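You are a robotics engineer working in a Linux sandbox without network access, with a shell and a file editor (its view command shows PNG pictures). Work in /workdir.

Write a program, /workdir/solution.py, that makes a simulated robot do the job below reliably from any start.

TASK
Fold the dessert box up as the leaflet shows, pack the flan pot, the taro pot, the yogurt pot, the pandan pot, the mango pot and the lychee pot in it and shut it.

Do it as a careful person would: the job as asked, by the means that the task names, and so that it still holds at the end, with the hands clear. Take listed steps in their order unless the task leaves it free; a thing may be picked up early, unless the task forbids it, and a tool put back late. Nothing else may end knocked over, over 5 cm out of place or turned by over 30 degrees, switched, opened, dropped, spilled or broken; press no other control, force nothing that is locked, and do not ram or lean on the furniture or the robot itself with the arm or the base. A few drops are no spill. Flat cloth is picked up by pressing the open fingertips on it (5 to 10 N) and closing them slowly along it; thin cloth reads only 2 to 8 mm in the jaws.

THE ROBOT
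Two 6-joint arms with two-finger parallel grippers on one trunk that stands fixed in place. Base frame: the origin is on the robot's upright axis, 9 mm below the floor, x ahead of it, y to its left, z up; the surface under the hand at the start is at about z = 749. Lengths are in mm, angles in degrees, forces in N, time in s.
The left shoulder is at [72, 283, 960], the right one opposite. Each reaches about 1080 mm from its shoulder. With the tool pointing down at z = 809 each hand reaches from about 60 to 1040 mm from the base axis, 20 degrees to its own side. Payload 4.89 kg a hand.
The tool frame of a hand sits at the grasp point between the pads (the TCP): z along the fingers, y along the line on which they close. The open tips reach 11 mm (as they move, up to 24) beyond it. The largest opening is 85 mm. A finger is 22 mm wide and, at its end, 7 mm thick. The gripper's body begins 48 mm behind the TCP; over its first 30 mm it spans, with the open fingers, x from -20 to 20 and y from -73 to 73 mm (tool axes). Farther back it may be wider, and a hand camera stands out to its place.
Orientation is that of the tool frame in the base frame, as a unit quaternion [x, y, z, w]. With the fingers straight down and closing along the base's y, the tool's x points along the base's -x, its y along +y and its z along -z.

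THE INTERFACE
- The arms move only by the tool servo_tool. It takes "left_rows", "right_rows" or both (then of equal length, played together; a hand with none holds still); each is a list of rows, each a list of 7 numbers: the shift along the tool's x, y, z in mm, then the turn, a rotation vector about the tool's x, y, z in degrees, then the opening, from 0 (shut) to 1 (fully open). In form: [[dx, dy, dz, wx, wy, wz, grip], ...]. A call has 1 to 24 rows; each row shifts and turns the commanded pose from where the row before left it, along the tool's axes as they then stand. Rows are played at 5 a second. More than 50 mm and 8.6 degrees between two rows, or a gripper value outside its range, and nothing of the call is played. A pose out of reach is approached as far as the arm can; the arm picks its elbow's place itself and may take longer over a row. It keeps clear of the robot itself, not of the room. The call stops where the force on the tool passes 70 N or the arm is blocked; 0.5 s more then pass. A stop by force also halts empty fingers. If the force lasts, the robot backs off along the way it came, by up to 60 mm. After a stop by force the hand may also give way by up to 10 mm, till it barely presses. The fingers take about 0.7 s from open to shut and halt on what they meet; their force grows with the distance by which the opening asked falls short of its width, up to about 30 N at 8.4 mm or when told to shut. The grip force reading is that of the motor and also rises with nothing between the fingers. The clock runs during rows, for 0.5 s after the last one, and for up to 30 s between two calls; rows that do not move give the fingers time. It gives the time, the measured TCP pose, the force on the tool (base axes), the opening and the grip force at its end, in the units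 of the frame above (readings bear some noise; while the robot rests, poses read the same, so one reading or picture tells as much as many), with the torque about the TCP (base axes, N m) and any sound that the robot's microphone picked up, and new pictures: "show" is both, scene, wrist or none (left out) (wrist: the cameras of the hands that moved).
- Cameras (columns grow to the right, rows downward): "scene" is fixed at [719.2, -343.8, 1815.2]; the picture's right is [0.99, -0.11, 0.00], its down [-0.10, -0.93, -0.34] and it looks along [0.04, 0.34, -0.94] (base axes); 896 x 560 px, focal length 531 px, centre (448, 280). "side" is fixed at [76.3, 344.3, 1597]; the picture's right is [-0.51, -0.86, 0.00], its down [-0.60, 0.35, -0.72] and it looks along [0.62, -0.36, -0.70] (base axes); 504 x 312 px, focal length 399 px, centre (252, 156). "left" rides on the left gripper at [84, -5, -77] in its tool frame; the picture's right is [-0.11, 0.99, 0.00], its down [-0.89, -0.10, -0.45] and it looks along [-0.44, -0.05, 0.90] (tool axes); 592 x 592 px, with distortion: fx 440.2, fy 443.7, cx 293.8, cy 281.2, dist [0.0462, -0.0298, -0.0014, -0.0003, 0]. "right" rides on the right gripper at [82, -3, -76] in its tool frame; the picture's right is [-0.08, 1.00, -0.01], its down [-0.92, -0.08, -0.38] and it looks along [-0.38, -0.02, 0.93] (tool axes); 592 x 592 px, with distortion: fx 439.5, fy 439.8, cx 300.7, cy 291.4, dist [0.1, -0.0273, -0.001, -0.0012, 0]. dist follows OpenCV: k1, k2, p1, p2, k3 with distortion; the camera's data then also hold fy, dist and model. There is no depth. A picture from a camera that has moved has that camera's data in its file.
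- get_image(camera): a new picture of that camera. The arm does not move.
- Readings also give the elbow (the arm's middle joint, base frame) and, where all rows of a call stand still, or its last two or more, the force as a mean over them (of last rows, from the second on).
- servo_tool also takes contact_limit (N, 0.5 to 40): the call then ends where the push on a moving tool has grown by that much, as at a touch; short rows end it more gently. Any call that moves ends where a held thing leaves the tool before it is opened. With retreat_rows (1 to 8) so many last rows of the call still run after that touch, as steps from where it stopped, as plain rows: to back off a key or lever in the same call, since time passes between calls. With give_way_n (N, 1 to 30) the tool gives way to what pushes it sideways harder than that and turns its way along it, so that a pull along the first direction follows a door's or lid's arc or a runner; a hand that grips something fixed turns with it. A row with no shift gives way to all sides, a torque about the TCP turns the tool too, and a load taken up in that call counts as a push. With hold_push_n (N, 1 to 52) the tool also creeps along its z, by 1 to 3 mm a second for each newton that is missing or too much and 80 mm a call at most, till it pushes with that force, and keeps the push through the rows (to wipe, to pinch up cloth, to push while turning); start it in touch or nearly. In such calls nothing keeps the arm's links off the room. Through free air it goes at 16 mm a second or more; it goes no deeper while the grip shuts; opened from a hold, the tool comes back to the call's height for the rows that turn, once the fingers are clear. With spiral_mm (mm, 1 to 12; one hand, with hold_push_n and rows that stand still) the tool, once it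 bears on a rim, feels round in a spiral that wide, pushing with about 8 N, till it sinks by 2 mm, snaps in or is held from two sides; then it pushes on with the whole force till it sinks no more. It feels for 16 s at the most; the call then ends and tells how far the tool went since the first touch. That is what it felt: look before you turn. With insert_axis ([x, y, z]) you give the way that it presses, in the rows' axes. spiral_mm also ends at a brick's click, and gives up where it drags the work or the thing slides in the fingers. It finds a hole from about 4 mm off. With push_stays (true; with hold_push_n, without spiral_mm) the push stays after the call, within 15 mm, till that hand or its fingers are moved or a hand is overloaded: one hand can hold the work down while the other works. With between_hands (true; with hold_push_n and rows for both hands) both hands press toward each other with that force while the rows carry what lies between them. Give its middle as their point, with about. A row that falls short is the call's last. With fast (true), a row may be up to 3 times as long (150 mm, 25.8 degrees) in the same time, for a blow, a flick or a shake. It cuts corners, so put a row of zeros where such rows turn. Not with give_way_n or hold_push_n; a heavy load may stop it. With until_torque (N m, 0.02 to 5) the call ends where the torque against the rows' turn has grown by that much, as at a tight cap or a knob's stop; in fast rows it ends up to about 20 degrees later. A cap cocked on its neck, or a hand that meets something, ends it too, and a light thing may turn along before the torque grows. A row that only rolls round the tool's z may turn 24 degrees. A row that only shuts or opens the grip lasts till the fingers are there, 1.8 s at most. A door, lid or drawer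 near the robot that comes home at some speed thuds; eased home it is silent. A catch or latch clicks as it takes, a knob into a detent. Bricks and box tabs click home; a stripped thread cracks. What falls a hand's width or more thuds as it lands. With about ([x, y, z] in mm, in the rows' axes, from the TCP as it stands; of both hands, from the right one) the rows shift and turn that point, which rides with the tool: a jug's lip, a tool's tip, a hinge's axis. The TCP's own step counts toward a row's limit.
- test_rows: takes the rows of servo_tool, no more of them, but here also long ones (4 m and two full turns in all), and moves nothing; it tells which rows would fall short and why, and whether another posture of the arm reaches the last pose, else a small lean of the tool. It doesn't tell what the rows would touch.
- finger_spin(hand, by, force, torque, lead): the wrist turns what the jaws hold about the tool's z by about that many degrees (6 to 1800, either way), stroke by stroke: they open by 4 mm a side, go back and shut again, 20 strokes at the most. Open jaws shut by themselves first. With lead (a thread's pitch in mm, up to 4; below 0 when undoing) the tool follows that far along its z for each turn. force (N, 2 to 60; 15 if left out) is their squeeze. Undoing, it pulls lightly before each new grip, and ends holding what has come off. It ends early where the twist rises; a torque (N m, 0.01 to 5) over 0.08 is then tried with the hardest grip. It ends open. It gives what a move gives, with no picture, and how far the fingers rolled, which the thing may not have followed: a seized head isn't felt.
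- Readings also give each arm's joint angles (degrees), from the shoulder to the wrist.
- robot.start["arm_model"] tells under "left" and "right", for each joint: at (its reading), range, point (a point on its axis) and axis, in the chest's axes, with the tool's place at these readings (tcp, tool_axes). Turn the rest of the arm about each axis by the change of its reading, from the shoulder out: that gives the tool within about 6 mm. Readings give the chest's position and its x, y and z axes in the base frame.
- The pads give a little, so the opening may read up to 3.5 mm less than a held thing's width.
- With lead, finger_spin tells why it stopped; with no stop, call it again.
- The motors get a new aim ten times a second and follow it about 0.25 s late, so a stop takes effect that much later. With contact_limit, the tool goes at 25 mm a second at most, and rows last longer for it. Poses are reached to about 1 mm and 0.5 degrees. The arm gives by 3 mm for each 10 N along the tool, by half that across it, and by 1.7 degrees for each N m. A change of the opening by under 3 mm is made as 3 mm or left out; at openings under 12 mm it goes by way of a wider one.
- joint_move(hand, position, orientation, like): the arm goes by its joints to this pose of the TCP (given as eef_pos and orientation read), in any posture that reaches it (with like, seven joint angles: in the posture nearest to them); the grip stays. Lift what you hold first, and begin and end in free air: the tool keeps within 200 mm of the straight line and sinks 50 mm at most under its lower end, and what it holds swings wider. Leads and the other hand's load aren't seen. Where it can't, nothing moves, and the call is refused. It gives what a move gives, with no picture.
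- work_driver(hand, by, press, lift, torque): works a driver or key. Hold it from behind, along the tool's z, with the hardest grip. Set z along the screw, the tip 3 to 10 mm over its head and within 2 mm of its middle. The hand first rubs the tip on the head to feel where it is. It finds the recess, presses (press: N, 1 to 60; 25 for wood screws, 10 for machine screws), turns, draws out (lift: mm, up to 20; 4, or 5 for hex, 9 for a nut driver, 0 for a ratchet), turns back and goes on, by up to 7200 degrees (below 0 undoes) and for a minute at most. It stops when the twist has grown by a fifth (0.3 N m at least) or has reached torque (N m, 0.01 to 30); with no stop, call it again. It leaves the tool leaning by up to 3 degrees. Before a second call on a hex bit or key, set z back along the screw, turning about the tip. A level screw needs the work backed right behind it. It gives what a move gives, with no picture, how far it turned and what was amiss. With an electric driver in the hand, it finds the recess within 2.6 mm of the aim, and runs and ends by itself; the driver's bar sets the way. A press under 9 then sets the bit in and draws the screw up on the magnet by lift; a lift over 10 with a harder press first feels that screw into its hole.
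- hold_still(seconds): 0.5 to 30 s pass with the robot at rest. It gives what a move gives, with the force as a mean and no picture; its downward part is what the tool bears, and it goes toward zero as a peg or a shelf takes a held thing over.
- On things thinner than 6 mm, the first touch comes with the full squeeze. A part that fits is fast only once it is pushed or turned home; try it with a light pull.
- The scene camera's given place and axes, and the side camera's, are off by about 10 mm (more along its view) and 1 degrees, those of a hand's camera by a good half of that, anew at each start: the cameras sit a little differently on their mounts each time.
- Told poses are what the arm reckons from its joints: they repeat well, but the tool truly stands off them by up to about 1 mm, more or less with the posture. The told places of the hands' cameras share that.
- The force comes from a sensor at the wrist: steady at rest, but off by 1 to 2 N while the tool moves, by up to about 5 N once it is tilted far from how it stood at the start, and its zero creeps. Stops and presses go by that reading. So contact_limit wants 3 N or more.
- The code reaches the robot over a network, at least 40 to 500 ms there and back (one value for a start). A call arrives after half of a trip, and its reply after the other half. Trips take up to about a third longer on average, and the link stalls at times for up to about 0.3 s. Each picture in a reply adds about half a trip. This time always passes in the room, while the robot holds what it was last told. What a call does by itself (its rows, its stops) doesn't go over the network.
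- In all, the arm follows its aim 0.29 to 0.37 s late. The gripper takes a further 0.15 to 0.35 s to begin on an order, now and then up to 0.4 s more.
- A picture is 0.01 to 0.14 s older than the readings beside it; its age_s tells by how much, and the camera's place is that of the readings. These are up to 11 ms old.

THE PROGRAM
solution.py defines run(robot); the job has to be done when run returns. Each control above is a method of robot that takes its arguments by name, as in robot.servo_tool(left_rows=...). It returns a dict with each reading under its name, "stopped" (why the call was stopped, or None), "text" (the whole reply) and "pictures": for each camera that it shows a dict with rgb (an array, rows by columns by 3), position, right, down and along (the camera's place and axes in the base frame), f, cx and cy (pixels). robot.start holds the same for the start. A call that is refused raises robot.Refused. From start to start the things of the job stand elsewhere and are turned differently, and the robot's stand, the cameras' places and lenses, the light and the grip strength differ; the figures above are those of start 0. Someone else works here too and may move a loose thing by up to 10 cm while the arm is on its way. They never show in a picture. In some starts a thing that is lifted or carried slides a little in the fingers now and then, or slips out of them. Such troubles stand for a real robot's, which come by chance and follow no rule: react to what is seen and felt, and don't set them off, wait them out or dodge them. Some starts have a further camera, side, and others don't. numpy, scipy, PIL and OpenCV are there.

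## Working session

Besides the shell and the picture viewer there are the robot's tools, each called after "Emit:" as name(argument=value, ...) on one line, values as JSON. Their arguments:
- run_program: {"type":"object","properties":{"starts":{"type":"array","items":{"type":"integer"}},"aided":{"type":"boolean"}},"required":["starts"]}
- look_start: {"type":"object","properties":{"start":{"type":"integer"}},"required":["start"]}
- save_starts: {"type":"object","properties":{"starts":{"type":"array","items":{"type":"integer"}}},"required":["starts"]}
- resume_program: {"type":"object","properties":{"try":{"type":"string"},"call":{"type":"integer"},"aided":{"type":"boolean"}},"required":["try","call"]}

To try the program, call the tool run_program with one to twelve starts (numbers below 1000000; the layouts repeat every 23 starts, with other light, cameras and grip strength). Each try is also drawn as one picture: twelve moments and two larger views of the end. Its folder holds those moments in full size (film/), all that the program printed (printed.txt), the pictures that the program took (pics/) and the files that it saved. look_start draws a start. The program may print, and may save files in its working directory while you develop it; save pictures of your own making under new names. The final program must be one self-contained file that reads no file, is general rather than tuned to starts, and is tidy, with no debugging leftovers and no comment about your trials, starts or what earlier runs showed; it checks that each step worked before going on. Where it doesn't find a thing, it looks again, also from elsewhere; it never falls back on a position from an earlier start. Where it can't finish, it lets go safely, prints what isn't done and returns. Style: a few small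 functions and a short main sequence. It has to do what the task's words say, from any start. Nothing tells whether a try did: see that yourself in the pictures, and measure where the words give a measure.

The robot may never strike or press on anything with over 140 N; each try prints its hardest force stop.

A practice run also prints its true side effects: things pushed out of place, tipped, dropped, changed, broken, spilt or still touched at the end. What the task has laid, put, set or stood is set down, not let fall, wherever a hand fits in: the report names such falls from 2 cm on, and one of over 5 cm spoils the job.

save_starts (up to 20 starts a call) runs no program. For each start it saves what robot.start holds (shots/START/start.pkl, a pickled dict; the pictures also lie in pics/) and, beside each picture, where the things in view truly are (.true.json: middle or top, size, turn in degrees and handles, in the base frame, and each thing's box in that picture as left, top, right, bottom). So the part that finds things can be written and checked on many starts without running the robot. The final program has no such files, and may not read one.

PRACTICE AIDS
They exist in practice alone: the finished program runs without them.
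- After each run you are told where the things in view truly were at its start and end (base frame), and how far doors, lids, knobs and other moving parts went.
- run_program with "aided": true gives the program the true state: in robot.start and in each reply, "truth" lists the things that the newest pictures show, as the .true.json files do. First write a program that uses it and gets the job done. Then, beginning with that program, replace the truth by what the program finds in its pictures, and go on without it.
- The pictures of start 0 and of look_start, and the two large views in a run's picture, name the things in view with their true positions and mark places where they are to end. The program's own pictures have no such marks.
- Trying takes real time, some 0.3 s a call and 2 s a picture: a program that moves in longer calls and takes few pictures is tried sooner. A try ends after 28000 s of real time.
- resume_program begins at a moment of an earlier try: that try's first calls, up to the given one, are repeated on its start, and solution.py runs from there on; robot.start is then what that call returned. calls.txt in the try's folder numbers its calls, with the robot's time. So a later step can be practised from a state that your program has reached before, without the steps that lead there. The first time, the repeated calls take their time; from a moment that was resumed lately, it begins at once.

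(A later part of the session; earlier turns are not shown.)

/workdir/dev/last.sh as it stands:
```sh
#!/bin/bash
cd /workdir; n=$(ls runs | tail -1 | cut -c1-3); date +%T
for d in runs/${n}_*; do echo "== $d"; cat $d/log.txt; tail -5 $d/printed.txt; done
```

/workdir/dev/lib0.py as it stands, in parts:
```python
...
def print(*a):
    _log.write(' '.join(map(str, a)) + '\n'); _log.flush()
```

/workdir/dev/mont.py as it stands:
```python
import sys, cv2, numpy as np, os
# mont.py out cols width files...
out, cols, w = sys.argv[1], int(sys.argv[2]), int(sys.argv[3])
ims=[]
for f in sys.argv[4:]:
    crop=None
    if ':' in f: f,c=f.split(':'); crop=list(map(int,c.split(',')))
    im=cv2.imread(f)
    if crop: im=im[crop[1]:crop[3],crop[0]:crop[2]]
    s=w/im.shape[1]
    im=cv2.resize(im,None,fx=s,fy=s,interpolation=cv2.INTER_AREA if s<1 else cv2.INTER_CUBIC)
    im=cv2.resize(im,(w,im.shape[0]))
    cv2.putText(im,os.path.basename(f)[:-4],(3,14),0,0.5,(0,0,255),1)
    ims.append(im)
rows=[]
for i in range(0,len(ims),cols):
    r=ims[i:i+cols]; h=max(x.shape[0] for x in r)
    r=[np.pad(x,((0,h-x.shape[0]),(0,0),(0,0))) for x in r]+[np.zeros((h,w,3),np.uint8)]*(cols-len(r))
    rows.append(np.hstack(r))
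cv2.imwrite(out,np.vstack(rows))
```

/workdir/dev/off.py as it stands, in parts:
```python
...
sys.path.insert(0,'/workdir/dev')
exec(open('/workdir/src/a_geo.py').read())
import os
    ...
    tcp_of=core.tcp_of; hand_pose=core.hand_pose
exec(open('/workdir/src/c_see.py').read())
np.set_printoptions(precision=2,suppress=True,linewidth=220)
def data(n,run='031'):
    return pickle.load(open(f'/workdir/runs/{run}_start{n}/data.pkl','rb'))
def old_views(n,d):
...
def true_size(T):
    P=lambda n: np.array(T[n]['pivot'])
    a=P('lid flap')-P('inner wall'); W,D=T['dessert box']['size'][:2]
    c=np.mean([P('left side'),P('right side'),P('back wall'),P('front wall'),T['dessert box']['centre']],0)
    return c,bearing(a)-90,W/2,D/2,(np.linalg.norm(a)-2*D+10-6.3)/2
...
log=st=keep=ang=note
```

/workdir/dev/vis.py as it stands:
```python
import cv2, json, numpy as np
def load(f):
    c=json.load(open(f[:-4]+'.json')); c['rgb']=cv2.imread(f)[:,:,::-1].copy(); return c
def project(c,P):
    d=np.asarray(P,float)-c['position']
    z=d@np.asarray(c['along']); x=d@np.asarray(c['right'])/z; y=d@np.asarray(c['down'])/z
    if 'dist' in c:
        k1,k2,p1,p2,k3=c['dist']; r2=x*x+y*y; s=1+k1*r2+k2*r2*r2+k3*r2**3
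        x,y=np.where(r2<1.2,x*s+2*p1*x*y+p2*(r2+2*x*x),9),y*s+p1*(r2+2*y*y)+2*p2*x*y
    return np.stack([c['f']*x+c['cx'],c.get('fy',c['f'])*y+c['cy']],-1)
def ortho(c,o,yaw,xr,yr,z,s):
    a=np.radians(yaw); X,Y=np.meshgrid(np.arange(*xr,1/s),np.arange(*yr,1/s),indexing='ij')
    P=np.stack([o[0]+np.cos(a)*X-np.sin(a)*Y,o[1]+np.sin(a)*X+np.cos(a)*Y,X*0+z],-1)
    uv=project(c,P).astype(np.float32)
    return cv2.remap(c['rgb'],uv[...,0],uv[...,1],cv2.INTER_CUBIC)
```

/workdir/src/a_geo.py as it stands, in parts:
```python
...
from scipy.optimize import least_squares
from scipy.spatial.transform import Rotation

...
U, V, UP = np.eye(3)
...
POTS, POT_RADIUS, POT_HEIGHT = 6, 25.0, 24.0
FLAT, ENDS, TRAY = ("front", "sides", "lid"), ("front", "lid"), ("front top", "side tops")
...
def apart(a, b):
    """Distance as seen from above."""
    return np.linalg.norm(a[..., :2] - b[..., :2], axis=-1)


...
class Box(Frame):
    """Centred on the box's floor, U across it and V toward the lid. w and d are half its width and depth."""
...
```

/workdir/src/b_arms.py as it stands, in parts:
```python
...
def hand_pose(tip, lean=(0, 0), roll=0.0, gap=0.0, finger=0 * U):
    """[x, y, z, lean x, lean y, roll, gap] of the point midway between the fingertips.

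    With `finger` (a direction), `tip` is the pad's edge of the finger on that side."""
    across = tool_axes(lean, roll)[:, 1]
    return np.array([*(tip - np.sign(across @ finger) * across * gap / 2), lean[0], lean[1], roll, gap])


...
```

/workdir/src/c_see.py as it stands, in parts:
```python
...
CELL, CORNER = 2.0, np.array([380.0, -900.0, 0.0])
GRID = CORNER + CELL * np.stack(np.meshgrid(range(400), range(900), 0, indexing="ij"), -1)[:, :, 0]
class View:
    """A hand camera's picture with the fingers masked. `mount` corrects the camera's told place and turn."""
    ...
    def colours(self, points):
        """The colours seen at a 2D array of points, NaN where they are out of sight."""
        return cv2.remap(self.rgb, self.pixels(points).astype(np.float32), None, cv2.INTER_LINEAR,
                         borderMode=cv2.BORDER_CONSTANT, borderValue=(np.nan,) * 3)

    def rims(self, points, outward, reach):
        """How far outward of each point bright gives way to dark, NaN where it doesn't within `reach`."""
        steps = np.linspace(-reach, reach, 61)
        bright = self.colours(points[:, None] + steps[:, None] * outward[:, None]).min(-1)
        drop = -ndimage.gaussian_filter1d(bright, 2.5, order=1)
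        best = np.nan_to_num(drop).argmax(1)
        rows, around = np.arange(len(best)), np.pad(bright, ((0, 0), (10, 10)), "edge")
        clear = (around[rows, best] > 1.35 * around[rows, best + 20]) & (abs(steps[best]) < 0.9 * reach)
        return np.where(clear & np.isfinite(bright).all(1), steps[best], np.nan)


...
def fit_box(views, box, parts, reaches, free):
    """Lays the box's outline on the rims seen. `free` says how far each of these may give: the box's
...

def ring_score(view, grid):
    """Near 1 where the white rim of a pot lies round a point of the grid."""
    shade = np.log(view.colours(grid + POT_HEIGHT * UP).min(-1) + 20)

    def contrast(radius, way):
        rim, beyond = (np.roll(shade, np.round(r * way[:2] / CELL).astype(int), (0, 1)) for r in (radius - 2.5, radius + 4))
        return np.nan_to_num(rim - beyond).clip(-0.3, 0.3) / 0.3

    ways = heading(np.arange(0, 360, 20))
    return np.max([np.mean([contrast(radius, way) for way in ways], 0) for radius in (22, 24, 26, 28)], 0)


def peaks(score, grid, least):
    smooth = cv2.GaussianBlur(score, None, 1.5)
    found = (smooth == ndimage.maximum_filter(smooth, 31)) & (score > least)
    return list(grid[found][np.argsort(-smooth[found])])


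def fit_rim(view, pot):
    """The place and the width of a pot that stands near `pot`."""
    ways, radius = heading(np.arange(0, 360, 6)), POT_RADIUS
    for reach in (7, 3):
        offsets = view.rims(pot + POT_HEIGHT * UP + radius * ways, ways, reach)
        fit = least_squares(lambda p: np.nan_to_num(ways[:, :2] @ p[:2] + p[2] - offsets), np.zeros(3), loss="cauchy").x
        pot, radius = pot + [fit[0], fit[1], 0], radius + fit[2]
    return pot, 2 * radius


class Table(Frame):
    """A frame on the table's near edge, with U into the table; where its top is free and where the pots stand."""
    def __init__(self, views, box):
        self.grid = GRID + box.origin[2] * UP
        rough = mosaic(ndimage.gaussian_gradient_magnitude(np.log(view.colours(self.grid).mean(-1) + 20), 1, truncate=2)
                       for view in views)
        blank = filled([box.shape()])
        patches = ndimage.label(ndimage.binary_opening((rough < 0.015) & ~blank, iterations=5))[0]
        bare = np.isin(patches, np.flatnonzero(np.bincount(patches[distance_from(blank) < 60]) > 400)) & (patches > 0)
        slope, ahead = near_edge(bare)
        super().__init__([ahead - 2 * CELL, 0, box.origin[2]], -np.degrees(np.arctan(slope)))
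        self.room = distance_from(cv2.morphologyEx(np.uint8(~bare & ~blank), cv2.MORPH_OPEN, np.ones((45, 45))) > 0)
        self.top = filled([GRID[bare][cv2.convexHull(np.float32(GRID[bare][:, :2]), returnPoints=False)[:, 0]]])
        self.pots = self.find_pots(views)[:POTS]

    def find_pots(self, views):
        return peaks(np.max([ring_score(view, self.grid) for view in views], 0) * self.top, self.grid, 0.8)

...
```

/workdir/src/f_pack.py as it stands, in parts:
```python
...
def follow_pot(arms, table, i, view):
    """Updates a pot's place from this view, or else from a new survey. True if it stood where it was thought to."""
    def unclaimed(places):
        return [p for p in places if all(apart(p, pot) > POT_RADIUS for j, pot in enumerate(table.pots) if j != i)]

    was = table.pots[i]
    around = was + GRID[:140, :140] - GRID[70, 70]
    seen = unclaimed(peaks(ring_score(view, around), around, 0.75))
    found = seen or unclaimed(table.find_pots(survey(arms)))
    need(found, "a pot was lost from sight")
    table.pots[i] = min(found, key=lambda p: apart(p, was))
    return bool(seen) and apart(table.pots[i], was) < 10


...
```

```bash
cd /workdir && dev/last.sh
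```

```text
07:02:06
== runs/033_start0
#15 t15 coarse [791.7  51.  749.9] 198.64 [103.4  74.5  51.8] TRUE [ 1.9 -6. ] 0.36 1.00
#32 t59 fine [788.8  54.4 749.6] 198.61 [106.1  74.2  52.3] TRUE [ 0.2 -1.7] 0.39 1.00 1.00 {'left': array([ 2.5, -6.4, -1.6, -0.2, -0.3, -0.2]), 'right': array([ 0.9, -1.3,  5.9, -0.4,  0.7, -0.1])}
#32 t59 table [594.5   0.  749.6] 9.60 [1.  1.  1.  2.8 2.  1. ]
plan (np.float64(32.500838061924426), -45) [(0, 'right', array([ 884., -348.])), (1, 'right', array([ 724., -356.])), (4, 'right', array([ 804., -396.]))]
#39 t78 took 0 r [ 932.  -279.9] 2.15 roll 115 w 47.01 45.20 14.20
#41 t82 put [ 0.  -0.6 -0.7] [-0.1  0.4  1.7] 45.20
#49 t97 took 1 r [ 697.3 -315.6] 1.48 roll 165 w 46.42 46.80 17.50
#51 t101 put [ 0.1 -0.7 -2.1] [0.5 0.4 2.1] 46.80
#72 t126 pot missed 4 [ 830.  -278.   749.6] 85.10
#91 t148 pot missed 4 [ 830.  -278.   749.6] 85.10
#110 t170 pot missed 4 [ 830.  -278.   749.6] 85.10
#129 t192 pot missed 4 [ 830.  -278.   749.6] 85.10
#148 t215 pot missed 4 [ 830.  -278.   749.6] 85.10
Not done: fold the box, pack the pots, shut the lid (a pot could not be gripped).
```

```bash
cd /workdir; ls runs/033_start0/pics | grep png | sed -n 20,26p; f=$(ls runs/033_start0/pics/*.png | sed -n 21,23p); python3 dev/mont.py tmp/a.png 3 330 $f
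```

```text
040_right.png
045_right.png
059_right.png
072_right.png
076_left.png
077_right.png
079_left.png
```

View /workdir/tmp/a.png

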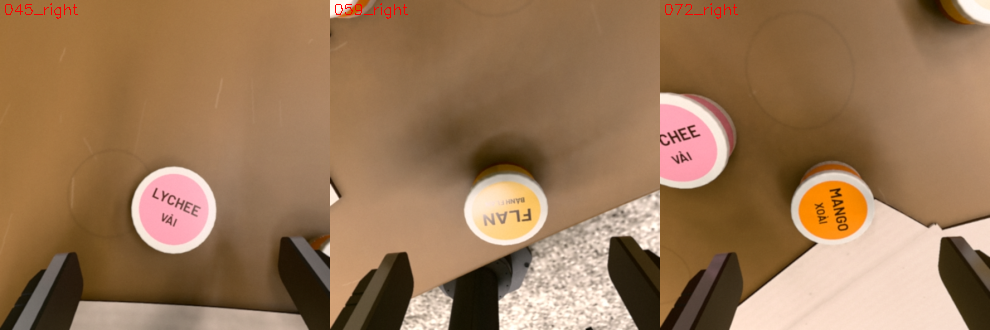

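```bash
cd /workdir && python3 - <<'E'
s=open('src/c_see.py').read()
a=s.index('def ring_score');b=s.index('def fit_rim')
s=s[:a]+'''def ring_score(view, grid):
    """Near 1 where edges run all round a point of the grid, at a pot's radius and height."""
    shade = np.log(view.colours(grid + POT_HEIGHT * UP).min(-1) + 20)
    slope = sum(k * ndimage.gaussian_filter(shade, 1, order, truncate=2) for k, order in ((1, (1, 0)), (1j, (0, 1))))
    edges = np.nan_to_num(slope ** 2) / (np.nan_to_num(abs(slope)) ** 2 + 0.02 ** 2)
    offset = CELL * np.add.outer(np.arange(-16, 17), 1j * np.arange(-16, 17))
    ring = np.clip(4 - abs(abs(offset) - POT_RADIUS + 1), 0, 1)
    return fftconvolve(edges, ring / ring.sum() * np.exp(-2j * np.angle(offset)), "same").real


def peaks(score, grid):
    found = (score == ndimage.maximum_filter(score, 31)) & (score > 0.6)
    return list(grid[found][np.argsort(-score[found])])


'''+s[b:]
s=s.replace('self.grid, 0.8)','self.grid)')
s=s.replace('def rims(self, points, outward, reach):','def rims(self, points, outward, reach, contrast=1.35):').replace('> 1.35 * around','> contrast * around').replace('ways, ways, reach)','ways, ways, reach, 1.06)')
open('src/c_see.py','w').write(s)
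s=open('src/f_pack.py').read().replace('around, 0.75)','around)'); open('src/f_pack.py','w').write(s)
s=open('src/a_geo.py').read().replace('from scipy.spatial','from scipy.signal import fftconvolve\nfrom scipy.spatial'); open('src/a_geo.py','w').write(s)
E
cat > tmp/t7.py <<'E'
exec(open('dev/off.py').read())
import vis
def top(score,k=8):
    f=(score==ndimage.maximum_filter(score,31)); return np.sort(score[f])[::-1][:k]
for n in (0,3,9,13,15,19,21,24):
    d=data(n); vs,m=old_views(n,d)
    c,yaw,w,dd,h=true_size(d['T']); b=Box([*c[:2],d['touch']-2.3],yaw,w,dd,h)
    use=[v for v in vs if v.tag in('survey','low')]
    b,s=fit_box(use,b,FLAT,(20,12,7,4),[30,30,0,10,10,10,5]+[4,4,8,.5,.5,.5]*2)
    t=Table(use[:8],b); tp=np.array([q['centre'] for k,q in d['T'].items() if k.endswith('pot')])
    print(n,top(np.max([ring_score(v,t.grid) for v in use[:8]],0)*t.top),np.array([apart(tp,p).min() for p in t.pots]).round(1))
def raw(f):
    p=vis.load(f); p={k:np.array(v) if isinstance(v,list) else v for k,v in p.items()}
    return View(p,'right',hand_pose(np.array([0,0,3000.])),np.zeros(6))
for f in ('045','059','072'):
    v=raw(f'runs/033_start0/pics/{f}_right.png'); v.rgb=v.picture['rgb'].astype(np.float32)+4; g=GRID+749.6*UP; s=ring_score(v,g); print(f,top(s,3),fit_rim(v,peaks(s,g)[0]))
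for f in sorted(glob.glob('runs/02[789]_start5/pics/*t.png'))[:12]:
    v=raw(f); v.rgb=v.picture['rgb'].astype(np.float32)+4; print(f,v.picture['position'],top(ring_score(v,GRID+750.4*UP),7))
E
python3 tmp/t7.py
```

```text
0 [0.95 0.95 0.94 0.93 0.93 0.91 0.52 0.52] [4.1 2.  3.  5.  4.  2.2]
3 [0.98 0.96 0.95 0.94 0.92 0.87 0.56 0.52] [0.  2.2 3.2 2.8 1.4 3. ]
9 [0.95 0.93 0.9  0.89 0.87 0.79 0.41 0.41] [1.  2.  2.2 3.2 2.2 2. ]
13 [0.97 0.96 0.94 0.94 0.93 0.92 0.54 0.54] [0.  1.4 3.6 2.8 3.  2. ]
15 [0.97 0.96 0.96 0.95 0.94 0.91 0.52 0.51] [1.  3.2 1.4 2.8 2.2 5.8]
19 [0.98 0.96 0.96 0.95 0.94 0.52 0.51 0.51] [1.  0.  1.  2.2 1. ]
21 [0.96 0.95 0.94 0.94 0.94 0.91 0.53 0.53] [1.  1.  3.  2.2 0.  1. ]
24 [0.95 0.94 0.93 0.91 0.9  0.52 0.5  0.5 ] [1.4 2.  1.4 1.  1. ]
045 [0.92 0.38 0.18] (array([ 933.84, -277.88,  749.6 ]), np.float64(48.868930605521456))
059 [0.89 0.31 0.3 ] (array([ 696.66, -312.91,  749.6 ]), np.float64(48.35423327914565))
072 [0.76 0.49 0.27] (array([ 832.33, -281.91,  749.6 ]), np.float64(49.379724108159905))
runs/028_start5/pics/347_right.png [600.7   4.1 973.6] [0.46 0.39 0.38 0.36 0.34 0.32 0.32]
runs/028_start5/pics/354_right.png [628.7   9.1 963.4] [0.48 0.43 0.36 0.34 0.33 0.33 0.33]
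runs/028_start5/pics/357_right.png [645.6  12.1 953.5] [0.46 0.4  0.38 0.38 0.35 0.3  0.3 ]
runs/028_start5/pics/360_right.png [660.   14.1 941.2] [0.4  0.36 0.34 0.3  0.3  0.29 0.29]
runs/028_start5/pics/363_right.png [665.4  14.6 933.8] [0.38 0.35 0.33 0.32 0.3  0.29 0.29]
runs/028_start5/pics/366_right.png [670.9  15.8 927.3] [0.38 0.34 0.29 0.28 0.28 0.27 0.27]
runs/028_start5/pics/369_right.png [674.9  16.9 919.6] [0.32 0.28 0.28 0.28 0.27 0.25 0.25]
runs/028_start5/pics/372_right.png [678.1  16.7 912.2] [0.34 0.3  0.3  0.27 0.26 0.26 0.24]
runs/028_start5/pics/375_right.png [678.3  16.8 906.2] [0.32 0.27 0.27 0.25 0.22 0.21 0.18]
runs/028_start5/pics/378_right.png [678.2  16.7 903.5] [0.29 0.29 0.26 0.25 0.18 0.16 0.15]
runs/028_start5/pics/382_right.png [677.6  16.6 959.6] [0.33 0.31 0.29 0.29 0.27 0.27 0.26]
runs/028_start5/pics/385_right.png [677.7  16.6 959.5] [0.32 0.32 0.29 0.28 0.27 0.27 0.27]
```

```bash
cd /workdir && wc -l src/*.py && ls dev
```

```text
  132 src/a_geo.py
  143 src/b_arms.py
  276 src/c_see.py
   77 src/d_plan.py
  193 src/e_fold.py
  162 src/f_pack.py
   31 src/g_main.py
 1014 total
build.py
core.py
dbg.py
dbg2.py
e1.py
e10.py
e11.py
e12.py
e13.py
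e14.py
e15.py
e16.py
e2.py
e3.py
e4.py
e5.py
e6.py
e7.py
e8.py
e9.py
fold.py
fold_A.py
last.sh
lib0.py
lookdata.py
m1.py
mont.py
off.py
old
pack.py
truth.py
vis.py
```

```bash
cd /workdir && cat src/a_geo.py src/b_arms.py
```

```text
"""Folds the dessert box over the table's edge, packs the six pots in it and shuts it."""
import warnings
from contextlib import contextmanager, suppress
from functools import partial

import cv2
import numpy as np
from scipy import ndimage
from scipy.optimize import least_squares
from scipy.signal import fftconvolve
from scipy.spatial.transform import Rotation

HANDS = ("left", "right")
OTHER = {"left": "right", "right": "left"}
SIGN = {"left": 1, "right": -1}
U, V, UP = np.eye(3)
FULL_GAP = 85.0
CRUISE = 910.0
CARD = 3.0
POTS, POT_RADIUS, POT_HEIGHT = 6, 25.0, 24.0
FLAT, ENDS, TRAY = ("front", "sides", "lid"), ("front", "lid"), ("front top", "side tops")
OPEN = TRAY + ("lid",)
MIRROR = np.array([-1, 1, 1])
MIDDLE = 55 * V


class Trouble(Exception):
    """A step that could not be done."""


def need(condition, complaint):
    if not condition:
        raise Trouble(complaint)


# ---------------------------------------------------------------- geometry

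def unit(v):
    return v / np.maximum(np.linalg.norm(v, axis=-1, keepdims=True), 1e-9)


def heading(deg):
    a = np.radians(deg)
    return np.stack([np.cos(a), np.sin(a), 0 * a], -1)


def bearing(v):
    return np.degrees(np.arctan2(v[1], v[0]))


def wrapped(deg):
    return (deg + 180) % 360 - 180


def apart(a, b):
    """Distance as seen from above."""
    return np.linalg.norm(a[..., :2] - b[..., :2], axis=-1)


def turn(rotvec_deg):
    return Rotation.from_rotvec(rotvec_deg, degrees=True).as_matrix()


def swung(hinge, out, angle, reach, behind=0.0):
    """The point `reach` from a hinge and `behind` a panel that has been folded up by `angle`."""
    c, s = heading(angle)[:2]
    return hinge + (reach * c + behind * s) * out + (reach * s - behind * c) * UP


class Frame:
    """Axes that lie on the table top."""

    def __init__(self, origin, yaw):
        self.origin, self.yaw = np.array(origin, float), yaw
        self.axes = turn(yaw * UP)

    def at(self, point):
        return self.origin + point @ self.axes.T

    def local(self, point):
        return (point - self.origin) @ self.axes

    def pose(self, point, lean, camera, gap=0.0, finger=0 * U):
        """A hand's pose in these axes, with its camera on the side `camera`."""
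        return hand_pose(self.at(point), self.axes @ lean, bearing(-self.axes @ camera), gap, self.axes @ finger)


class Box(Frame):
    """Centred on the box's floor, U across it and V toward the lid. w and d are half its width and depth."""

    def __init__(self, origin, yaw, w, d, h):
        super().__init__(origin, yaw)
        self.w, self.d, self.h = w, d, h
        self.lid, self.flap = 2 * d - 10.3, h - 9.7

    def placed(self, point, at, yaw):
        """The same box turned to `yaw`, with its `point` lying on `at`."""
        return Box(at - turn(yaw * UP) @ point, yaw, self.w, self.d, self.h)

    def facing(self, axis, direction):
        """That way along an axis of the box which points toward `direction`."""
        return axis if self.axes @ axis @ direction > 0 else -axis

    def side(self, hand):
        return self.facing(U, SIGN[hand] * V)

    def outline(self, part):
        """One half of the rim of a part of the flat blank, or of the finished tray."""
        w, d, h = self.w, self.d, self.h
        front, ear, side, lid = -d - 2 * h - 4.2, 1.6 - d - 0.6 * w, w + h - 0.5, d + h + self.lid
        corners = {
            "front": [(0, front), (0.38 * w, front), (0.4 * w, front - 3), (0.71 * w, front - 3), (0.73 * w, front),
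                      (w - 5.5, front), (w - 3, ear - 3)],
            "sides": [(w + 3, ear), (side - 11, ear), (side - 2, ear + 21), (side - 2, 3.5 - d), (side, 3.5 - d),
                      (side, d - 3.5), (side - 2, d - 3.5), (side - 2, d + 33)],
            "lid": [(w + 14, d + h + 11), (side - 12.5, d + h + 0.4 * self.lid), (side - 12.5, lid - 27),
                    (w - 4, lid - 7), (w - 9, lid), (w - 21, lid + self.flap), (0, lid + self.flap)],
            "front top": [(0, -d - 1.5), (w, -d - 1.5)],
            "side tops": [(w + 1.5, 5 - d), (w + 1.5, d - 20)]}[part]
        return np.array([(u, v, h + 1.5 if part in TRAY else CARD) for u, v in corners])

    def shape(self, parts=FLAT):
        half = np.vstack([self.outline(part) for part in parts])
        return self.at(np.vstack([half, half[::-1] * MIRROR]))

    def way_to(self, goal):
        spin = wrapped(goal.yaw - self.yaw)
        return [self.placed(MIDDLE, (1 - k) * self.at(MIDDLE) + k * goal.at(MIDDLE), self.yaw + k * spin)
                for k in np.linspace(0, 1, max(8, 2 + int(abs(spin) / 6)))]


TYPICAL = Box([0, 0, 0], 0, 98, 76, 55)


# ---------------------------------------------------------------- moving

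def tool_axes(lean, roll):
    """Fingers down, rolled about the vertical, the wrist then leant toward `lean` (degrees)."""
    return turn([-lean[1], lean[0], 0]) @ turn(roll * UP) @ np.diag([-1.0, 1.0, -1.0])


def finger_length(gap):
    """How far the fingertips reach beyond the TCP at this opening."""
    return np.sqrt(57.0 ** 2 - (gap / 2 - 5.6) ** 2) - 32.4


def hand_pose(tip, lean=(0, 0), roll=0.0, gap=0.0, finger=0 * U):
    """[x, y, z, lean x, lean y, roll, gap] of the point midway between the fingertips.

    With `finger` (a direction), `tip` is the pad's edge of the finger on that side."""
    across = tool_axes(lean, roll)[:, 1]
    return np.array([*(tip - np.sign(across @ finger) * across * gap / 2), lean[0], lean[1], roll, gap])


def shifted(pose, by, gap=None):
    return np.array([*(pose[:3] + by), *pose[3:6], pose[6] if gap is None else gap])


def pointing(pose):
    return tool_axes(pose[3:5], pose[5])[:, 2]


def tcp_of(pose):
    return pose[:3] - finger_length(pose[6]) * pointing(pose), tool_axes(pose[3:5], pose[5])


def row_between(a, b):
    (from_at, from_axes), (to_at, to_axes) = tcp_of(a), tcp_of(b)
    spin = Rotation.from_matrix(from_axes.T @ to_axes).as_rotvec(degrees=True)
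    return [float(x) for x in (*(to_at - from_at) @ from_axes, *spin, np.clip(b[6] / FULL_GAP, 0, 1))]


def arm_base(hand):
    return 60 * U + 420 * SIGN[hand] * V


def wrist_of(hand, pose):
    """How far the arm has to stretch for a pose, and how far its wrist has to roll."""
    wrist = pose[:3] - 250 * pointing(pose)
    return apart(wrist, arm_base(hand)) + 0.02 * pose[3:5] @ pose[3:5], wrapped(pose[5] - bearing(wrist - arm_base(hand)))


def strain(hand, pose):
    """Over 1 where a pose is at the end of the arm's reach or of its wrist's roll."""
    stretch, roll = wrist_of(hand, pose)
    return max(stretch / 900, 370 / stretch, abs(roll) / 162)


class Arms:
    """Moves the hands through poses and keeps track of what was commanded."""

    def __init__(self, robot):
        self.robot, self.reply = robot, robot.start
        self.aim = {hand: self.measured(hand, min(FULL_GAP, self.gap(hand))) for hand in HANDS}
        self.mounts = {hand: np.zeros(6) for hand in HANDS}

    def gap(self, hand):
        return self.reply[hand + "_finger_gap"]

    def force(self, hand):
        return np.array(self.reply[hand + "_contact_force"])

    def measured(self, hand, gap=None):
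        gap = self.aim[hand][6] if gap is None else gap
        axes = Rotation.from_quat(self.reply[hand + "_orientation"]).as_matrix()
        lean = -unit(axes[:2, 2]) * np.degrees(np.arccos(min(1.0, -axes[2, 2])))
        tip = self.reply[hand + "_eef_pos"] + finger_length(gap) * axes[:, 2]
        return hand_pose(tip, lean, bearing(turn([lean[1], -lean[0], 0]) @ -axes[:, 0]), gap)

    def steps(self, hand, poses, speed):
        path = [self.aim[hand]]
        for pose in poses:
            start, change = path[-1], pose - path[-1]
            roll = wrist_of(hand, pose)[1] - wrist_of(hand, start)[1]
            change[5] = roll + wrapped(change[5] - roll)
            count = max(np.linalg.norm(change[:3]) * 5 / speed, np.linalg.norm(change[3:6]) / 6.5, 1)
            path += [start + change * k for k in np.linspace(0, 1, int(np.ceil(count)) + 1)[1:]]
        return path

    def move_both(self, ways, speed=190, **options):
        """Plays each hand's poses at `speed` mm/s. True if they were played to the end."""
        paths = {hand: self.steps(hand, poses, speed) for hand, poses in ways.items()}
        count = max(map(len, paths.values()))
        paths = {hand: ndimage.zoom(path, (count / len(path), 1), order=1, mode="nearest") for hand, path in paths.items()}
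        for first in range(0, count - 1, 24):
            parts = {hand: path[first:first + 25] for hand, path in paths.items()}
            rows = {hand + "_rows": list(map(row_between, part, part[1:])) for hand, part in parts.items()}
            self.reply = self.robot.servo_tool(show="none", **rows, **options)
            short = self.reply["stopped"] or "out of reach" in self.reply["text"]
            for hand, part in parts.items():
                self.aim[hand] = self.measured(hand, part[-1][6]) if short else part[-1]
            if self.reply["stopped"]:
                self.aim = {hand: self.measured(hand) for hand in HANDS}
                return False
        return not short

    def move(self, hand, *poses, speed=190, **options):
        return self.move_both({hand: poses}, speed, **options)

    def shift(self, hand, by, speed=190, **options):
        return self.move(hand, shifted(self.aim[hand], by), speed=speed, **options)

    def jaws(self, hand, gap):
        self.move(hand, shifted(self.aim[hand], 0 * U, gap))
        return self.gap(hand)

    def lift(self, hand, by=30):
        top = shifted(self.aim[hand], by * UP)
        if not self.move(hand, top, speed=60):
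            self.move(hand, top)

    def travel(self, hand, pose, height, careful=0.0):
        """Up to `height`, across and down to the pose. False if it met something on the last `careful` mm."""
        here, near = self.aim[hand], shifted(pose, careful * UP)
        rise, over = (shifted(p, max(0, height - p[2]) * UP) for p in (here, near))
        need(self.move(hand, rise, over, near), f"the {hand} hand did not get to its place")
        return not careful or self.move(hand, pose, speed=25, contact_limit=8)

    def rise(self):
        for hand in HANDS:
            if self.aim[hand][2] < CRUISE:
                self.shift(hand, (CRUISE - self.aim[hand][2]) * UP)

    def rest(self, hand):
        pose = hand_pose([560, 500 * SIGN[hand], 960], roll=-60 * SIGN[hand], gap=self.aim[hand][6])
        if apart(pose, self.aim[hand]) > 10:
            self.travel(hand, pose, CRUISE)

    def wait(self, seconds):
        self.reply = self.robot.hold_still(seconds=seconds)

    def look(self, poses):
        self.move_both({hand: [pose] * 3 for hand, pose in poses.items()}, 220)
        return [View(self.robot.get_image(camera=hand)["pictures"][hand], hand, self.measured(hand), self.mounts[hand])
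                for hand in poses]
```

```bash
cd /workdir && cat src/c_see.py
```

```text
# ---------------------------------------------------------------- seeing

CELL, CORNER = 2.0, np.array([380.0, -900.0, 0.0])
GRID = CORNER + CELL * np.stack(np.meshgrid(range(400), range(900), 0, indexing="ij"), -1)[:, :, 0]


class View:
    """A hand camera's picture with the fingers masked. `mount` corrects the camera's told place and turn."""

    def __init__(self, picture, hand, pose, mount):
        self.picture, self.hand, self.mount = picture, hand, mount
        self.rgb = picture["rgb"].astype(np.float32) + 4
        self.pose = pose  #D
        tcp, axes = tcp_of(pose)
        for side in (-1, 1):
            finger = [(x, side * y, z) for x in (-23, 23) for y, z in ((pose[6] / 2 - 5, 17), (pose[6] / 2 + 17, 17), (20, -60), (85, -60))]
            hull = cv2.convexHull(self.pixels(tcp + finger @ axes.T).astype(np.int32))
            cv2.fillConvexPoly(self.rgb, hull, (np.nan,) * 3)

    def place(self):
        axes = np.column_stack([self.picture[k] for k in ("right", "down", "along")])
        return self.picture["position"] + axes @ self.mount[:3], axes @ turn(self.mount[3:])

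    def pixels(self, points):
        at, axes = self.place()
        rays, lens = (points - at) @ axes, self.picture
        x, y = np.moveaxis(rays[..., :2] / np.maximum(rays[..., 2:], 1), -1, 0)
        k1, k2, p1, p2, k3 = lens["dist"]
        r2 = np.minimum(x * x + y * y, 1.2)
        bulge = 1 + r2 * (k1 + r2 * (k2 + r2 * k3)) + 2 * (p1 * y + p2 * x).clip(-0.1, 0.1)
        return np.stack([lens["cx"] + lens["f"] * (x * bulge + p2 * r2), lens["cy"] + lens["fy"] * (y * bulge + p1 * r2)], -1)

    def colours(self, points):
        """The colours seen at a 2D array of points, NaN where they are out of sight."""
        return cv2.remap(self.rgb, self.pixels(points).astype(np.float32), None, cv2.INTER_LINEAR,
                         borderMode=cv2.BORDER_CONSTANT, borderValue=(np.nan,) * 3)

    def rims(self, points, outward, reach, contrast=1.35):
        """How far outward of each point bright gives way to dark, NaN where it doesn't within `reach`."""
        steps = np.linspace(-reach, reach, 61)
        bright = self.colours(points[:, None] + steps[:, None] * outward[:, None]).min(-1)
        drop = -ndimage.gaussian_filter1d(bright, 2.5, order=1)
        best = np.nan_to_num(drop).argmax(1)
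        rows, around = np.arange(len(best)), np.pad(bright, ((0, 0), (10, 10)), "edge")
        clear = (around[rows, best] > contrast * around[rows, best + 20]) & (abs(steps[best]) < 0.9 * reach)
        return np.where(clear & np.isfinite(bright).all(1), steps[best], np.nan)


def mosaic(layers, reduce=np.nanmedian):
    with warnings.catch_warnings():
        warnings.simplefilter("ignore")
        return reduce(list(layers), 0)


def filled(polygons):
    mask = np.zeros(GRID.shape[:2], np.uint8)
    for polygon in polygons:
        cv2.fillPoly(mask, [((polygon - CORNER)[:, 1::-1] / CELL).round().astype(np.int32)], 1)
    return mask > 0


def distance_from(mask):
    return CELL * ndimage.distance_transform_edt(~mask)


def rim_points(box, parts):
    """Points along these parts' rims, and the outward direction at each."""
    points, outward = [], []
    for part in parts:
        corners, typical = box.outline(part), TYPICAL.outline(part)
        for a, b, length in zip(corners, corners[1:], apart(typical[:-1], typical[1:])):
            for k in np.linspace(0, 1, int(length / 8) + 1)[1:-1]:
                points.append(a + k * (b - a))
                outward.append((b[1] - a[1], a[0] - b[0], 0))
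    points, outward = (np.vstack([x, x * MIRROR]) for x in (points, outward))
    return box.at(points), unit(outward) @ box.axes.T


def rim_offsets(view, box, parts, reach):
    """The silhouette of these parts as the view should show it, and how far outward it is really seen."""
    points, outward = rim_points(box, parts)
    points[np.sum((view.place()[0] - points) * outward, 1) > 0, 2] = box.origin[2]
    return points, outward, view.rims(points, outward, reach)


def rim_share(views, box, parts):
    """The share of these parts' rims that is seen where it should be."""
    return np.any([abs(rim_offsets(view, box, parts, 8)[2]) < 2.5 for view in views], 0).mean()


def fit_box(views, box, parts, reaches, free):
    """Lays the box's outline on the rims seen. `free` says how far each of these may give: the box's
    x, y, z and yaw, its three sizes and the two cameras' mounts. Also gives the share of the rim found."""
    mounts = {view.hand: view.mount for view in views}
    first = np.hstack([box.origin, box.yaw, box.w, box.d, box.h, *mounts.values()])
    give = np.pad(free, (0, 19))[:len(first)]
    change = np.zeros(np.count_nonzero(give))

    def changed(by):
        values = first.copy()
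        values[give > 0] += by * give[give > 0]
        for mount, new in zip(mounts.values(), values[7:].reshape(-1, 6)):
            mount[:] = new
        return Box(values[:3], *values[3:7])

    def misses(by):
        points, outward = rim_points(changed(by), parts)
        result = [0.3 * by]
        for view, found, rays, drop in sightings:
            at, axes = view.place()
            rays = rays @ axes.T
            seen = at + rays * ((points[found, 2] - drop - at[2]) / rays[:, 2])[:, None]
            result.append(np.sum((seen - points[found]) * outward[found], 1))
        return np.hstack(result)

    for reach in reaches:
        sightings = []
        for view in views:
            points, outward, offsets = rim_offsets(view, box, parts, reach)
            found, (at, axes) = np.isfinite(offsets), view.place()
            drop = rim_points(box, parts)[0][:, 2] - points[:, 2]
            sightings.append((view, found, (points + offsets[:, None] * outward - at)[found] @ axes, drop[found]))
        change = least_squares(misses, change, loss="cauchy", f_scale=reach ** 2 / 30, ftol=1e-4).x
        box = changed(change)
    return box, rim_share(views, box, parts)


def spot_blank(views, level):
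    """The likeliest pose of the flat blank, either way round, by a bright band inside its rim and a dark one outside."""
    grid = GRID[::2, ::2] + level * UP
    seen = mosaic(np.log(view.colours(grid).min(-1)) for view in views)
    seen, best = np.nan_to_num(seen - np.nanmedian(seen)), []
    for yaw in range(0, 360, 5):
        inside = filled([TYPICAL.placed(MIDDLE, GRID[200, 200], yaw).shape()])[20:381:2, 20:381:2]
        bands = [mask & (distance_from(~mask) < 12) for mask in (inside, ~inside)]
        score = cv2.filter2D(seen, -1, bands[0] / bands[0].sum() - bands[1] / bands[1].sum(), borderType=cv2.BORDER_CONSTANT)
        best.append((score.max(), yaw, grid.reshape(-1, 3)[score.argmax()]))
    _, yaw, at = max(best)
    return [TYPICAL.placed(MIDDLE, at, yaw + flip) for flip in (0, 180)]


def best_fit(views, guesses, parts, free=(30, 30, 0, 10)):
    return max((fit_box(views, guess, parts, (30, 15, 8, 4), free) for guess in guesses), key=lambda fit: fit[1])


def ring_score(view, grid):
    """Near 1 where edges run all round a point of the grid, at a pot's radius and height."""
    shade = np.log(view.colours(grid + POT_HEIGHT * UP).min(-1) + 20)
    slope = sum(k * ndimage.gaussian_filter(shade, 1, order, truncate=2) for k, order in ((1, (1, 0)), (1j, (0, 1))))
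    edges = np.nan_to_num(slope ** 2) / (np.nan_to_num(abs(slope)) ** 2 + 0.02 ** 2)
    offset = CELL * np.add.outer(np.arange(-16, 17), 1j * np.arange(-16, 17))
    ring = np.clip(4 - abs(abs(offset) - POT_RADIUS + 1), 0, 1)
    return fftconvolve(edges, ring / ring.sum() * np.exp(-2j * np.angle(offset)), "same").real


def peaks(score, grid):
    found = (score == ndimage.maximum_filter(score, 31)) & (score > 0.6)
    return list(grid[found][np.argsort(-score[found])])


def fit_rim(view, pot):
    """The place and the width of a pot that stands near `pot`."""
    ways, radius = heading(np.arange(0, 360, 6)), POT_RADIUS
    for reach in (7, 3):
        offsets = view.rims(pot + POT_HEIGHT * UP + radius * ways, ways, reach, 1.06)
        fit = least_squares(lambda p: np.nan_to_num(ways[:, :2] @ p[:2] + p[2] - offsets), np.zeros(3), loss="cauchy").x
        pot, radius = pot + [fit[0], fit[1], 0], radius + fit[2]
    return pot, 2 * radius


class Table(Frame):
    """A frame on the table's near edge, with U into the table; where its top is free and where the pots stand."""

    def __init__(self, views, box):
        self.grid = GRID + box.origin[2] * UP
        rough = mosaic(ndimage.gaussian_gradient_magnitude(np.log(view.colours(self.grid).mean(-1) + 20), 1, truncate=2)
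                       for view in views)
        blank = filled([box.shape()])
        patches = ndimage.label(ndimage.binary_opening((rough < 0.015) & ~blank, iterations=5))[0]
        bare = np.isin(patches, np.flatnonzero(np.bincount(patches[distance_from(blank) < 60]) > 400)) & (patches > 0)
        slope, ahead = near_edge(bare)
        super().__init__([ahead - 2 * CELL, 0, box.origin[2]], -np.degrees(np.arctan(slope)))
        self.room = distance_from(cv2.morphologyEx(np.uint8(~bare & ~blank), cv2.MORPH_OPEN, np.ones((45, 45))) > 0)
        self.top = filled([GRID[bare][cv2.convexHull(np.float32(GRID[bare][:, :2]), returnPoints=False)[:, 0]]])
        self.pots = self.find_pots(views)[:POTS]

    def find_pots(self, views):
        return peaks(np.max([ring_score(view, self.grid) for view in views], 0) * self.top, self.grid)

    def clearance(self, points, but=None):
        """How far points are from the end of the free table top, and from all pots but one."""
        room = ndimage.map_coordinates(self.room, np.moveaxis((points - CORNER)[..., :2] / CELL, -1, 0), order=0)
        return np.min([room] + [apart(points, pot) - POT_RADIUS for i, pot in enumerate(self.pots) if i != but], 0)


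def near_edge(bare):
    """The line x(y) on which the bare table top begins."""
    columns = np.flatnonzero(bare.any(0))
    x, y, _ = GRID[bare.argmax(0)[columns], columns].T
    lines = [np.polyfit(y[[i, j]], x[[i, j]], 1) for i in range(0, len(y), 15) for j in range(i + 60, len(y), 15)]
    near = max((abs(np.polyval(line, y) - x) < 3 for line in lines), key=np.sum, default=0)
    need(np.sum(near) > 120, "the table's edge was not found")
    return np.polyfit(y[near], x[near], 1)


def survey(arms, inward=0):
    arms.rise()
    views = []
    for x, y, lean in ((650, 615, 0), (840, 615, -9), (840, 435, -9), (840, 255, -9), (690, 255, 0)):
        views += arms.look({hand: hand_pose([x, (y - inward) * SIGN[hand], 1120], (lean, 0), -90 * SIGN[hand], FULL_GAP)
                            for hand in HANDS})
    return views


def nearer_hand(point):
    return "left" if point[1] > 0 else "right"


def touch_level(arms, box):
    hand = nearer_hand(box.origin)
    arms.rest(OTHER[hand])
    arms.travel(hand, hand_pose(box.at(28 * UP), roll=-60 * SIGN[hand]), box.origin[2] + 100)
    need(not arms.shift(hand, -55 * UP, speed=20, contact_limit=5), "the table was not felt")
    level = arms.measured(hand)[2] - 2.3
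    arms.lift(hand, 40)
    return level


def close_views(arms, box, hand):
    """The hand's own end of the blank from three sides, which shows how its camera really sits."""
    arms.rest(OTHER[hand])
    over = box.at(MIDDLE + 110 * box.facing(V, SIGN[hand] * V) + 220 * UP)
    ahead = bearing(over - arm_base(hand))
    over -= max(0, apart(over, arm_base(hand)) - 850) * heading(ahead)
    return [arms.look({hand: hand_pose(over, roll=ahead + roll * SIGN[hand], gap=FULL_GAP)})[0] for roll in (-100, 0, 100)]


def measure(arms):
    """Finds the blank and its sizes, the table and the pots."""
    for attempt in range(3):
        views = survey(arms, 55 * attempt)
        box, found = best_fit(views, spot_blank(views, 745), FLAT, (30, 30, 10, 10, 10, 10, 5))
        note(arms, "coarse", box, found)  #D
        if found < 0.5:
            continue
        box.origin[2] = touch_level(arms, box)
        first = nearer_hand(box.origin)
        close = close_views(arms, box, first) + close_views(arms, box, OTHER[first])
        box, _ = fit_box(views + close, box, FLAT, (20, 12, 7, 4), (30, 30, 0, 10, 10, 10, 5) + 2 * (4, 4, 8, 0.5, 0.5, 0.5))
        keep(arms, views=views, close=close, box=box); note(arms, "fine", box, rim_share(close, box, FLAT), rim_share(views, box, FLAT), arms.mounts)  #D
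        if min(rim_share(close, box, FLAT), rim_share(views, box, FLAT)) > 0.6:
            table = Table(views, box)
            note(arms, "table", None, table.origin, table.yaw, pot_errors(arms, table))  #D
            if len(table.pots) == POTS:
                return box, table
    raise Trouble("the blank and the six pots were not all found")


def box_views(arms, box, middle=MIDDLE, height=250):
    arms.rise()
    return arms.look({hand: hand_pose(box.at(middle + height * UP) + 130 * SIGN[hand] * V, roll=-90 * SIGN[hand], gap=FULL_GAP)
                      for hand in HANDS})


def locate(arms, box, parts):
    """Finds the box where it should be; failing that, from higher up and all around that place."""
    around = [box.placed(0 * U, box.at(45 * (x * U + y * V)), box.yaw + spin)
              for x in range(-2, 3) for y in range(-2, 3) for spin in (-15, 15)]
    for height, guesses in ((250, [box]), (330, around)):
        seen, found = best_fit(box_views(arms, box, MIDDLE * ("lid" in parts), height), guesses, parts)
        note(arms, "locate", seen, found, box.local(seen.origin))  #D
        if found > 0.55:
            return seen
    raise Trouble("the box was lost from sight")
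```

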